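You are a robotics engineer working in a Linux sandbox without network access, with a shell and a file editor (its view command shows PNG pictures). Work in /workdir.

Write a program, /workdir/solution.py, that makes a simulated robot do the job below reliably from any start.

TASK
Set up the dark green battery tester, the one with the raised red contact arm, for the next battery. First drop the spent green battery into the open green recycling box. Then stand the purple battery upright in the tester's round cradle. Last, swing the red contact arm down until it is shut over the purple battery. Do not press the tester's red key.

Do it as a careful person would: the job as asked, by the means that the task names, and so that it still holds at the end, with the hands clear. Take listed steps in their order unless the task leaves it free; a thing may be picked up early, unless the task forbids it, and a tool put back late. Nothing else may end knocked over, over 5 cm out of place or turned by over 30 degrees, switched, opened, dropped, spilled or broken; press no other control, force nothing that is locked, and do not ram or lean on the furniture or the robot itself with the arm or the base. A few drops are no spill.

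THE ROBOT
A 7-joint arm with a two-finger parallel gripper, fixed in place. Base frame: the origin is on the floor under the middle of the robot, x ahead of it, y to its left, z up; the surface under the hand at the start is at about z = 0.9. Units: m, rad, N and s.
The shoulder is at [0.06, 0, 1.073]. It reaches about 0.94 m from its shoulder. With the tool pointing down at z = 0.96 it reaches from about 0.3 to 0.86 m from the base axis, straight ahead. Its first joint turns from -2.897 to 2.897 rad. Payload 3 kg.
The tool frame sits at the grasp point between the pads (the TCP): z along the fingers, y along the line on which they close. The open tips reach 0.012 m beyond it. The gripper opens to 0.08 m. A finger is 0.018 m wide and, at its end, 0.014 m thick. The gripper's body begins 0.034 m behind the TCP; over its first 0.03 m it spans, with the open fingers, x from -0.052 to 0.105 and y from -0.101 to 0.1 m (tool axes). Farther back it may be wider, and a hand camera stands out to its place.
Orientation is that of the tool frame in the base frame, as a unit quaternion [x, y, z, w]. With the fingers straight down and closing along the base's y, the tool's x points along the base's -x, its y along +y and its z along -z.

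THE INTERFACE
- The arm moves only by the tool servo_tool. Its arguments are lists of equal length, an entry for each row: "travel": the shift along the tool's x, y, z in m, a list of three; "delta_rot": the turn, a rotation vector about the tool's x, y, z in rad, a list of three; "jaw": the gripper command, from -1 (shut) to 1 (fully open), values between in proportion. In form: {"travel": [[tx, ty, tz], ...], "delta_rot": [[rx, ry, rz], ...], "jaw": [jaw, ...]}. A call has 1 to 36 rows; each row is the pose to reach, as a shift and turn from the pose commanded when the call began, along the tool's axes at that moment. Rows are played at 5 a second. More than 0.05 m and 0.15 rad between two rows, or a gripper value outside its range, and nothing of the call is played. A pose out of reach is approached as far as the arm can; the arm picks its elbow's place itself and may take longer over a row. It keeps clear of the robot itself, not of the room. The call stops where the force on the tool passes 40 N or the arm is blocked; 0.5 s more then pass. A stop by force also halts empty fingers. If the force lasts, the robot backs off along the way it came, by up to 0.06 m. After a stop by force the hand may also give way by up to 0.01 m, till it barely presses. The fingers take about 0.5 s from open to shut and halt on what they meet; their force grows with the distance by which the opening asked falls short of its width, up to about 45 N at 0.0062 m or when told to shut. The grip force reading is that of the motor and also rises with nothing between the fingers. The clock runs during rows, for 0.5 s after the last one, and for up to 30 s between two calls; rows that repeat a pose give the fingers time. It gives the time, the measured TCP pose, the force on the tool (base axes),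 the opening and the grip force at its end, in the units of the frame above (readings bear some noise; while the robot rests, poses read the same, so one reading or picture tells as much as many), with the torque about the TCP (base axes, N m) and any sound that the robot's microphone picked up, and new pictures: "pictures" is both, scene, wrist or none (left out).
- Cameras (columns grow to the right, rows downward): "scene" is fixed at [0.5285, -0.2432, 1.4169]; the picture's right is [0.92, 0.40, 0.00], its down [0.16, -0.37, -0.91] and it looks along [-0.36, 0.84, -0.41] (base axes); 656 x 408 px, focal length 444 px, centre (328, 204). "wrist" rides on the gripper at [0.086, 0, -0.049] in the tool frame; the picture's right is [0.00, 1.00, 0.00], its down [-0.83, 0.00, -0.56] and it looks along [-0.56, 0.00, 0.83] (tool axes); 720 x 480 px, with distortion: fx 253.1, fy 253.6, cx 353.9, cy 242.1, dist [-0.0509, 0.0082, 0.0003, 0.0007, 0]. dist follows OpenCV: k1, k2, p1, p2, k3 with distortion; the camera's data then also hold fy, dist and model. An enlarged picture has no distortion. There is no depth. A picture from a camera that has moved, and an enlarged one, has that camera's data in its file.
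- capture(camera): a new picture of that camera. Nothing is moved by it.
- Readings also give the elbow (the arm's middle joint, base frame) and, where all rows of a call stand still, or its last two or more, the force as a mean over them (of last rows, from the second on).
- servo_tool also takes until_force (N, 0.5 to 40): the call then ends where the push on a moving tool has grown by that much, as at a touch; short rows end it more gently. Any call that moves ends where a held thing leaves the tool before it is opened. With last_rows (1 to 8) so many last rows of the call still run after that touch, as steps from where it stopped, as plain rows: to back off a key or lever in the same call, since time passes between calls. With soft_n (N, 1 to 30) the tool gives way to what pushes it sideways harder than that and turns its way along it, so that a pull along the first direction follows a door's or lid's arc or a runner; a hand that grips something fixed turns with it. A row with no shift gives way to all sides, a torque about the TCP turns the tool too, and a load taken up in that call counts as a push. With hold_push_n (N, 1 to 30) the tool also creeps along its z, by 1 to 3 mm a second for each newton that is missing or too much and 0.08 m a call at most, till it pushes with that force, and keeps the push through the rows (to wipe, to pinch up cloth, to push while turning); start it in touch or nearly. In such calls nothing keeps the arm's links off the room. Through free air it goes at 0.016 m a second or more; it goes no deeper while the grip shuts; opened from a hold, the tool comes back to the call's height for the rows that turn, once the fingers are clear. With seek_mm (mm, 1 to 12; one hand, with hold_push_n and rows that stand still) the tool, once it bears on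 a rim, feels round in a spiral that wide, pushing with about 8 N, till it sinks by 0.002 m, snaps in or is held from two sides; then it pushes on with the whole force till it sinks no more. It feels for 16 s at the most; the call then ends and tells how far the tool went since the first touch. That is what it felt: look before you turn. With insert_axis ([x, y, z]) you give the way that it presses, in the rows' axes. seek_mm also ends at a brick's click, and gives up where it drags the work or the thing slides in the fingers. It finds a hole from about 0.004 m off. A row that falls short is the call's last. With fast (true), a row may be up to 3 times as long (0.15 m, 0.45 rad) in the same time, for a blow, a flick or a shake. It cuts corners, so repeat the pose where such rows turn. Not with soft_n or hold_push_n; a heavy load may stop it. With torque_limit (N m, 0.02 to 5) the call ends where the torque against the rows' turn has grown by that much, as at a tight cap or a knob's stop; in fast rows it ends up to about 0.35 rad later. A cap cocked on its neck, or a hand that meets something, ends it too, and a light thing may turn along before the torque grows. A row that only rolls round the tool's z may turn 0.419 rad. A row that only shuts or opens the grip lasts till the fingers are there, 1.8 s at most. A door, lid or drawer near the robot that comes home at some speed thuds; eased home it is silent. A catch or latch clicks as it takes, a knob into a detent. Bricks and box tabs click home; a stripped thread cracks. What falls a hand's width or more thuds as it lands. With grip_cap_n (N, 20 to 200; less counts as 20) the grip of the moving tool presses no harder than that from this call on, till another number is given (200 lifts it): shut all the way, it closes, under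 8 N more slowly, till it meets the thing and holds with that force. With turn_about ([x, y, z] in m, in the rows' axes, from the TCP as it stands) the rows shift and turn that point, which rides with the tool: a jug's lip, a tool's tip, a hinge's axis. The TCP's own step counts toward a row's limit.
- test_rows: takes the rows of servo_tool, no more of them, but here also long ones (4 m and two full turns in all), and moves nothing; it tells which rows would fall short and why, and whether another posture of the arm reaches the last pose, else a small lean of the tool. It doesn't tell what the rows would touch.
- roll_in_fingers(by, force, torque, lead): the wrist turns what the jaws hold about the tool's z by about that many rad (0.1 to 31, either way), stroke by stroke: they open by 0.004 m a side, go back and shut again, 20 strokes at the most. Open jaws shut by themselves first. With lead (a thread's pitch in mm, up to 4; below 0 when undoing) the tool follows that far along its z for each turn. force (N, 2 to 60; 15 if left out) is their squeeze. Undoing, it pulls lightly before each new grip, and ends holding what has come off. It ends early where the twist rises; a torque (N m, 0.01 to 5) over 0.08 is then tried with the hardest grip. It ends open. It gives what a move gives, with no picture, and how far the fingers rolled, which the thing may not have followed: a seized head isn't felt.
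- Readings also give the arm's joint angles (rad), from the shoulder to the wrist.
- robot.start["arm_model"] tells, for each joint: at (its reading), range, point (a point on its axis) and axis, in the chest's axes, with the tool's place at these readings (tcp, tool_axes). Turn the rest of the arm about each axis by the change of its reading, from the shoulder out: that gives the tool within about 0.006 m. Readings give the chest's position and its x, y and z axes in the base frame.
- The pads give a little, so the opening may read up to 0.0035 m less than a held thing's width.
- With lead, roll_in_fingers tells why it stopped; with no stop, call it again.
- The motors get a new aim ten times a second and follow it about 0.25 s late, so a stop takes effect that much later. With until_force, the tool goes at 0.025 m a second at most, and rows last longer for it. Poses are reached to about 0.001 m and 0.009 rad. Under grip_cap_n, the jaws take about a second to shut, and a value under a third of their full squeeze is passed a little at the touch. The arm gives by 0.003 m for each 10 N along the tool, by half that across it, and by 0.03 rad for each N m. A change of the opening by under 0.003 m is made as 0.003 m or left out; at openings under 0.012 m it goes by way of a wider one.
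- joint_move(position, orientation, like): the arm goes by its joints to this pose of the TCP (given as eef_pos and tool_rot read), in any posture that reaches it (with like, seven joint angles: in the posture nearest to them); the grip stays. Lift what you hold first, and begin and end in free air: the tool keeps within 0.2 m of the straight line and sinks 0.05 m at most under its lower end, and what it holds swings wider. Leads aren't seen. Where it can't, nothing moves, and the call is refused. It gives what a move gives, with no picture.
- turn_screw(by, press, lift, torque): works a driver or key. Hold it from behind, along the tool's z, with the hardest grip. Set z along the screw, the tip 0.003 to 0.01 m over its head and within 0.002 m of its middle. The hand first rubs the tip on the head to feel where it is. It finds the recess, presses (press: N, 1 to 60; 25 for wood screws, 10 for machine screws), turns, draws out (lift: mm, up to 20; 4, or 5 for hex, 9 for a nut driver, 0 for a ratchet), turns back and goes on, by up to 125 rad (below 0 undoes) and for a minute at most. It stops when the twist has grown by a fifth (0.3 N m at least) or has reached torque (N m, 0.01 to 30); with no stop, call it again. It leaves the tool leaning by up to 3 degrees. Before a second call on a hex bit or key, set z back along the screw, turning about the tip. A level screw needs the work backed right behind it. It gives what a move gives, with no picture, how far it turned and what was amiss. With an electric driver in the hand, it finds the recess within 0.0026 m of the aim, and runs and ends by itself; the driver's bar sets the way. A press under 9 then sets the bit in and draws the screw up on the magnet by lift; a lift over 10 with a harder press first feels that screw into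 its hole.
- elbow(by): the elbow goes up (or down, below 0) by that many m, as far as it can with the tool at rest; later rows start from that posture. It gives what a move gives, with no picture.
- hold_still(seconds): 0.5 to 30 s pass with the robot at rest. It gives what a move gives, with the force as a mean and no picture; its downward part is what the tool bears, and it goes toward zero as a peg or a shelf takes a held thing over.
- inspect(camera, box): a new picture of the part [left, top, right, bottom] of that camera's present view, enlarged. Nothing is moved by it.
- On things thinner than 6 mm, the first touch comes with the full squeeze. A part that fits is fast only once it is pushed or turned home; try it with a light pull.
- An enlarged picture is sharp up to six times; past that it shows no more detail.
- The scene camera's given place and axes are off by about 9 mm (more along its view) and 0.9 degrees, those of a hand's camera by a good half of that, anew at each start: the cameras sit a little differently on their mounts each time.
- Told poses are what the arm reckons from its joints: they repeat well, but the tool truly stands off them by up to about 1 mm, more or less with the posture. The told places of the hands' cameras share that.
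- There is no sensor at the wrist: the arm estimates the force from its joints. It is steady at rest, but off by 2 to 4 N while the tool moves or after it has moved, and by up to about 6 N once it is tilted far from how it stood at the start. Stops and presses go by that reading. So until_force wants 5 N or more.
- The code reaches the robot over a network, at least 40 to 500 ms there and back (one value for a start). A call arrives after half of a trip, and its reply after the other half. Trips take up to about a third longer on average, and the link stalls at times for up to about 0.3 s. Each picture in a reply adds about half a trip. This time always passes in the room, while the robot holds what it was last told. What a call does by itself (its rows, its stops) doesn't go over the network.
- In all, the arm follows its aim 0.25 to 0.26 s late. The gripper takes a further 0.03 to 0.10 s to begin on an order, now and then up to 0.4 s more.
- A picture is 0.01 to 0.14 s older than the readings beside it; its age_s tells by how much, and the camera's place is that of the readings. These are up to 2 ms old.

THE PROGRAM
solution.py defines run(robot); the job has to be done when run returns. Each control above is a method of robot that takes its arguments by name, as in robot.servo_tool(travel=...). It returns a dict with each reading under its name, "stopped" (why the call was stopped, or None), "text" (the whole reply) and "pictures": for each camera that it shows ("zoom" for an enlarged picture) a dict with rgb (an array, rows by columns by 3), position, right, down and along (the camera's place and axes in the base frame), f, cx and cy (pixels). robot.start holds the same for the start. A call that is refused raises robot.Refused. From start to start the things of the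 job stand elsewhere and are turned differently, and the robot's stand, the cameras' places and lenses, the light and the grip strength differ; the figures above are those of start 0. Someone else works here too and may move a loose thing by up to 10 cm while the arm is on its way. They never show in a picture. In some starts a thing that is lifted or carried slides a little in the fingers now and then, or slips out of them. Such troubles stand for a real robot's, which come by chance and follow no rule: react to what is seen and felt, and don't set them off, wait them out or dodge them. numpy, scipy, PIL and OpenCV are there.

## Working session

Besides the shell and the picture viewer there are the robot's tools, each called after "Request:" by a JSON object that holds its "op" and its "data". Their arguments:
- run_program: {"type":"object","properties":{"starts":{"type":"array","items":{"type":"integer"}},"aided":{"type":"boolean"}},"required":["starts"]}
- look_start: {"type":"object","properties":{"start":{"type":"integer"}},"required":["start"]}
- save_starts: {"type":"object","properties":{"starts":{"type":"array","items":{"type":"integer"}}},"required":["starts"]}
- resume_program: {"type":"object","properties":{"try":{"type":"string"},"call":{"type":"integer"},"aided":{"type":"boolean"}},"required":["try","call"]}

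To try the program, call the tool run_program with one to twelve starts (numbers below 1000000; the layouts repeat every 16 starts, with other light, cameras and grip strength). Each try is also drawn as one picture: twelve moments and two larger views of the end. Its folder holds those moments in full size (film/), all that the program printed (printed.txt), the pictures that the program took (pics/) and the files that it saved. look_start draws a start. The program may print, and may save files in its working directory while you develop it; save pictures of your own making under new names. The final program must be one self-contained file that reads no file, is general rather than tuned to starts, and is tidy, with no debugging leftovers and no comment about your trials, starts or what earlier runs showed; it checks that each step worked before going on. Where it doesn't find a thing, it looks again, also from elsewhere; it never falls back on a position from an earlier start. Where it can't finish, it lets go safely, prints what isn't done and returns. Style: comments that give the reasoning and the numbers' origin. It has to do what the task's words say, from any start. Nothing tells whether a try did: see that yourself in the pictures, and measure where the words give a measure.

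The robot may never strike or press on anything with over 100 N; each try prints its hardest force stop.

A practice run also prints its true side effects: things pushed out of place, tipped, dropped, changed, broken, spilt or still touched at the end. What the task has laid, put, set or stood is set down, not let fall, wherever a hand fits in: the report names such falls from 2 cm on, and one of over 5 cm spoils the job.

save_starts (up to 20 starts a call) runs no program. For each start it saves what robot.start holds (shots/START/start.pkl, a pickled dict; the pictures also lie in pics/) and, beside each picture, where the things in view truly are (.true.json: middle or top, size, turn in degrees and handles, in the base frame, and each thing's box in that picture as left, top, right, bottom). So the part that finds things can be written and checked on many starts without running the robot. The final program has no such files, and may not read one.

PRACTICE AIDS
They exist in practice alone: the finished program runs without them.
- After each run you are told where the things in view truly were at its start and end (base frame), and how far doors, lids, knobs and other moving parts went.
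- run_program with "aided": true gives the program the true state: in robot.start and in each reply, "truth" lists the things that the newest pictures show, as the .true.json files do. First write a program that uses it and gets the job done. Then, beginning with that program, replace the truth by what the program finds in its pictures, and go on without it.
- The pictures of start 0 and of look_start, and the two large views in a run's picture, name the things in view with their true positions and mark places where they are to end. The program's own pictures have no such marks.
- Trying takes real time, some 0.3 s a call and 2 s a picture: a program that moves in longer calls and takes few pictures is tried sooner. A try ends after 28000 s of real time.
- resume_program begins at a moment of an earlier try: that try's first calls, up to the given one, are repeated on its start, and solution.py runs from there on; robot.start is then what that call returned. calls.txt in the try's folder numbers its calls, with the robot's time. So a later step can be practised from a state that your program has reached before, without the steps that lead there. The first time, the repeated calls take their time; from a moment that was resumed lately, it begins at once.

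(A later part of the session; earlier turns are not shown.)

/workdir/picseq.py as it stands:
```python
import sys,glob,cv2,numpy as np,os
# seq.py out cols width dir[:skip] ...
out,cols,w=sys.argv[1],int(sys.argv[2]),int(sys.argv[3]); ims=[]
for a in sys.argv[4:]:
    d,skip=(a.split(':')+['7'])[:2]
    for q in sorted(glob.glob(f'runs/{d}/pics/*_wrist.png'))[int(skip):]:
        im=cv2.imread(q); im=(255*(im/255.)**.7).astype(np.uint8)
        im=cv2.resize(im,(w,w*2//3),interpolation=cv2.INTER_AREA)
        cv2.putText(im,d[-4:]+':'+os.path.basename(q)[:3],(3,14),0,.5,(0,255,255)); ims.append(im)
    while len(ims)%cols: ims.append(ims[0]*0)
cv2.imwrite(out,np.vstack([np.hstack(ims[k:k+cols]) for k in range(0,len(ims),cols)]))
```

View /workdir/v/a.png

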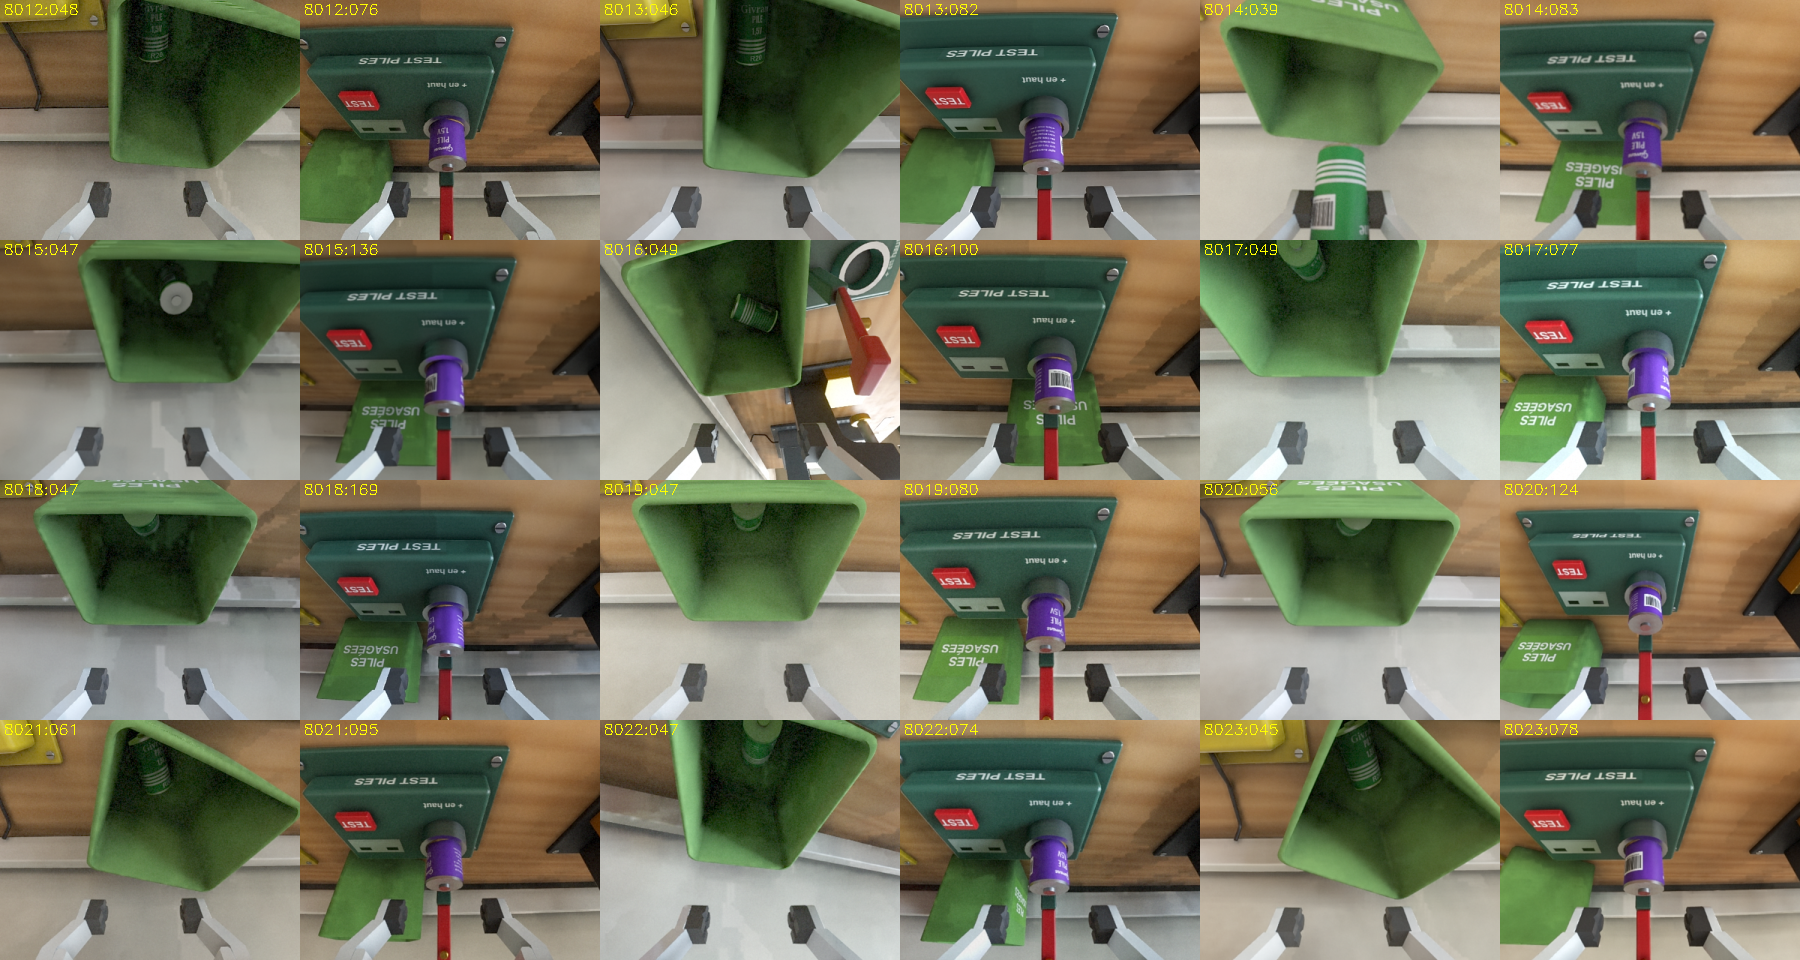

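View /workdir/v/b.png

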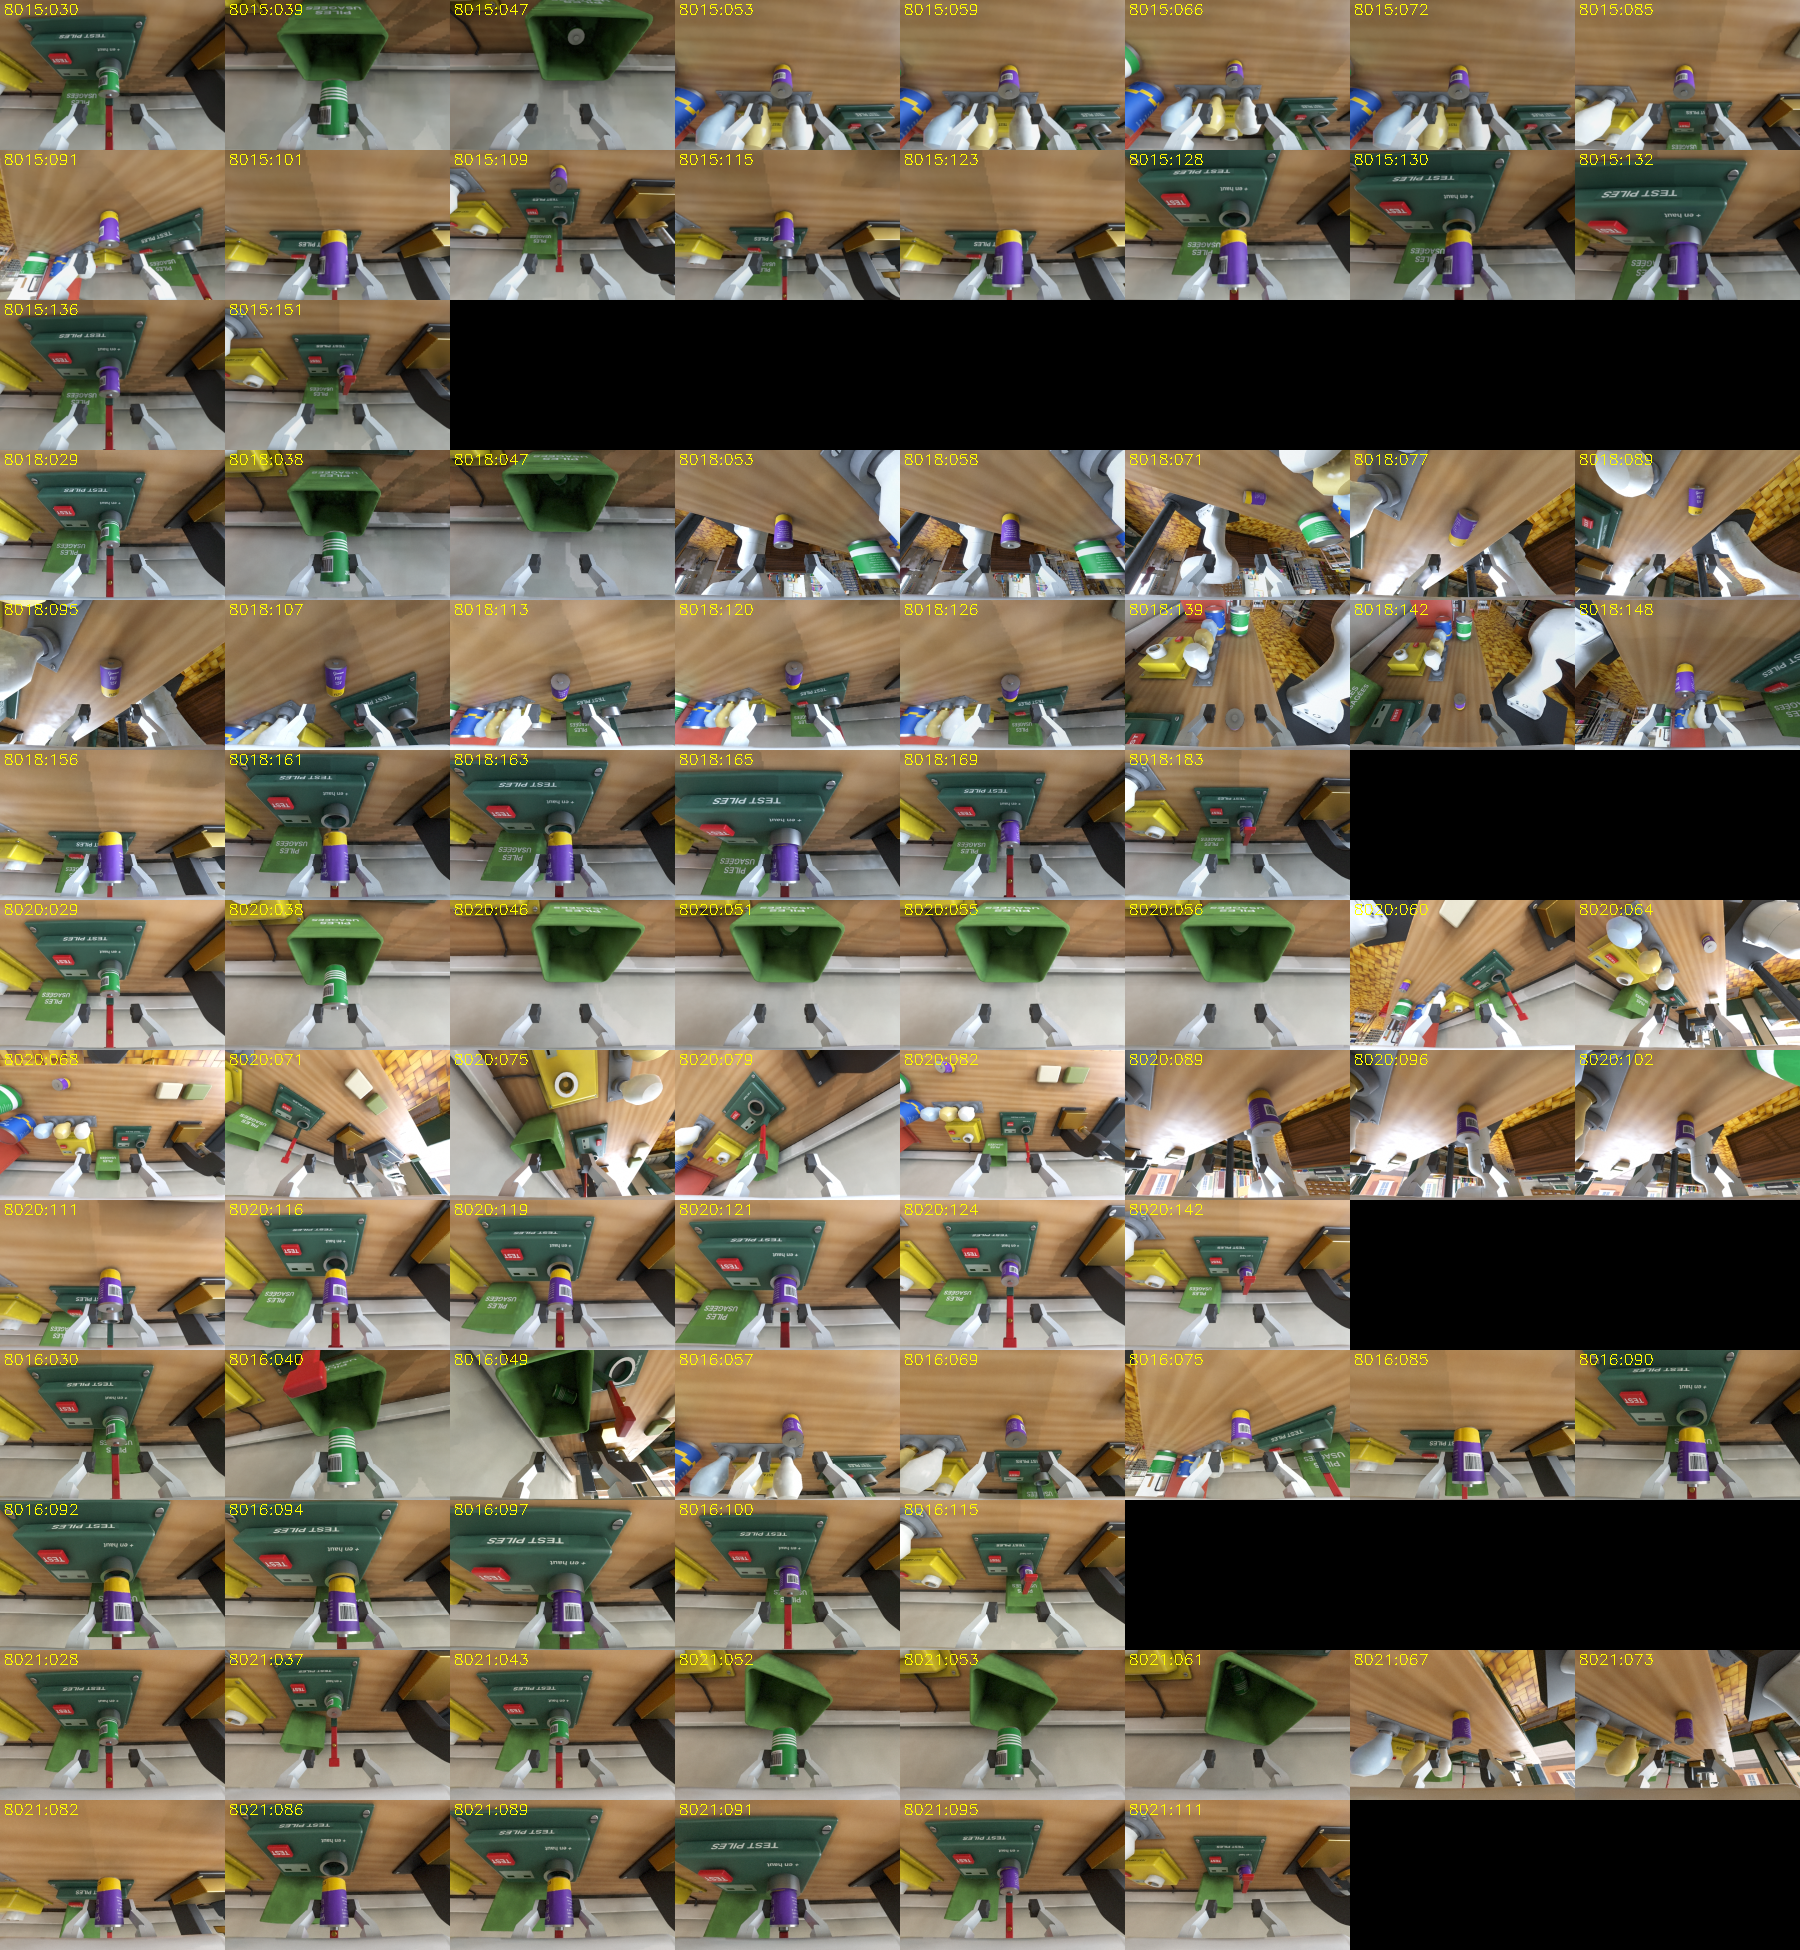

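```bash
cd /workdir && python3 picseq.py v/b.png 13 150 084_start8013:8 084_start8023:8 084_start8019:8 075_start8007:8 075_start8008:8 075_start8003:8 075_start8002:8 && python3 picseq.py v/a.png 5 360 084_start8014:8
```

```text
(no output)
```

View /workdir/v/a.png

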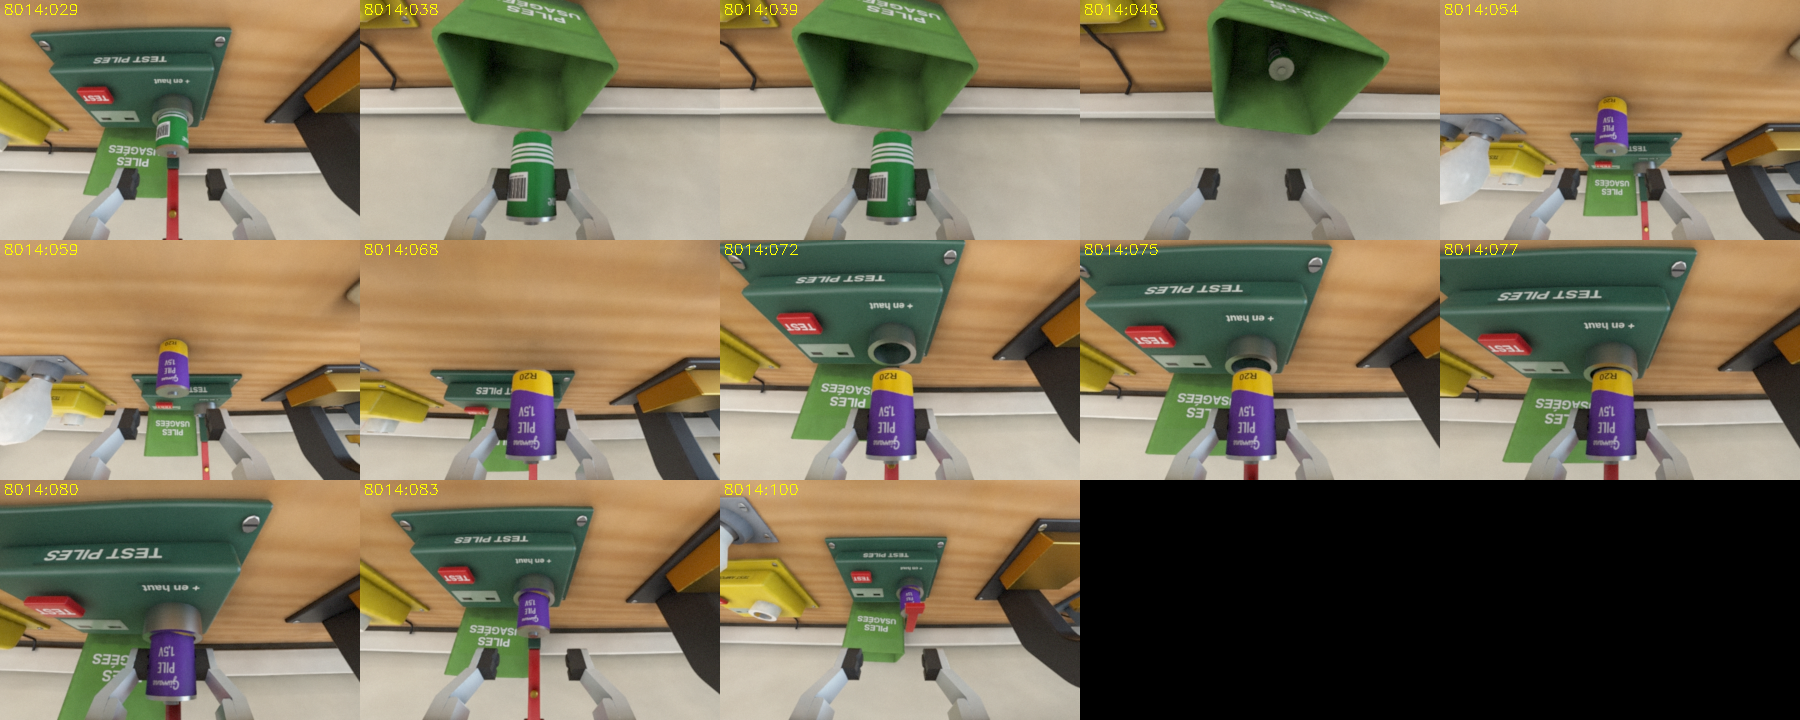

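View /workdir/v/b.png

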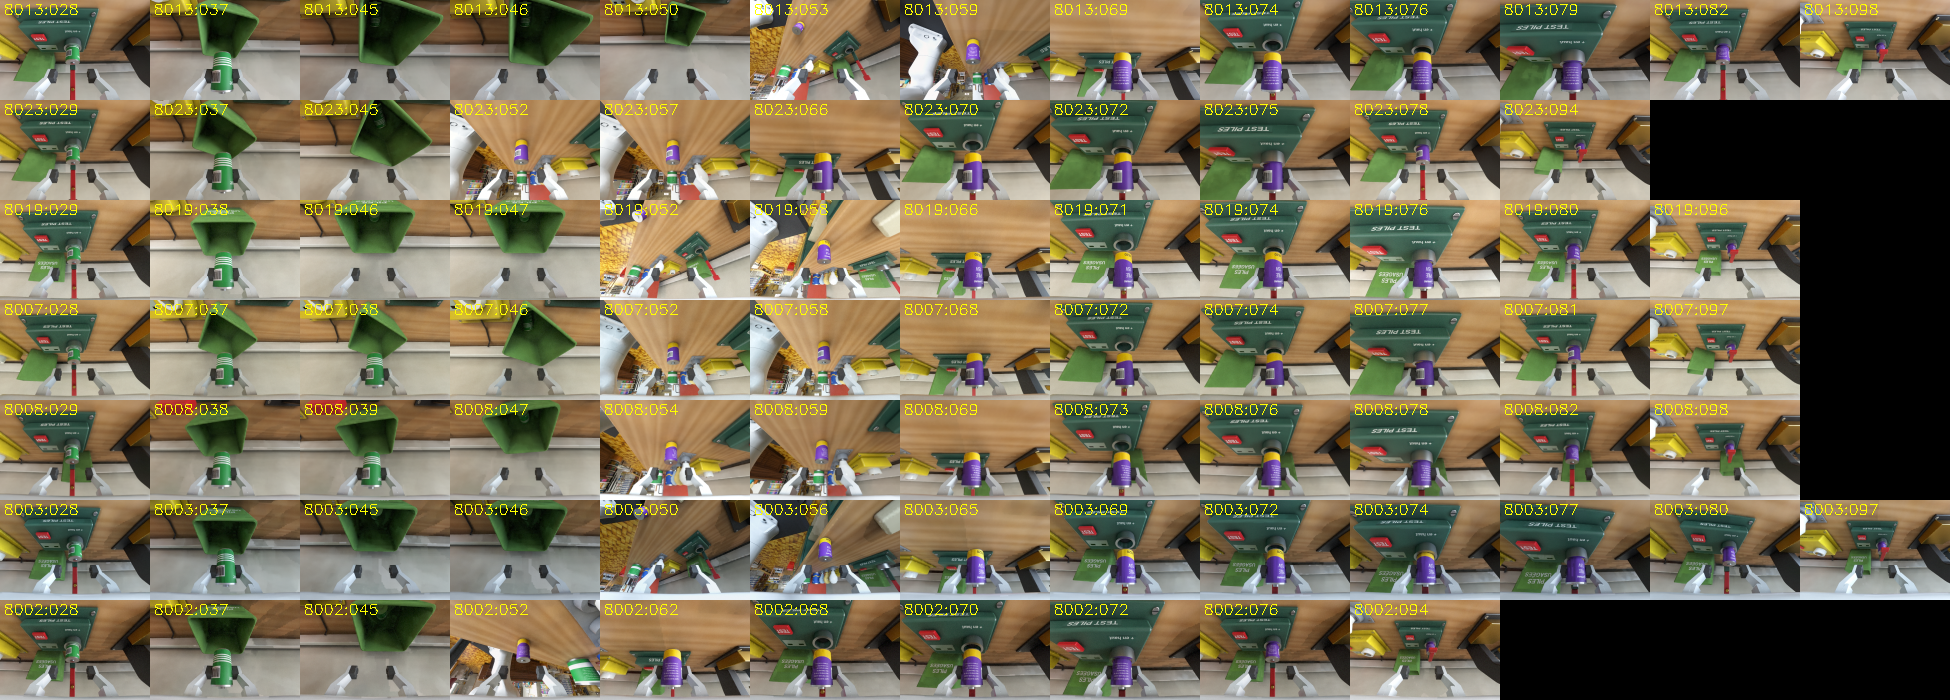

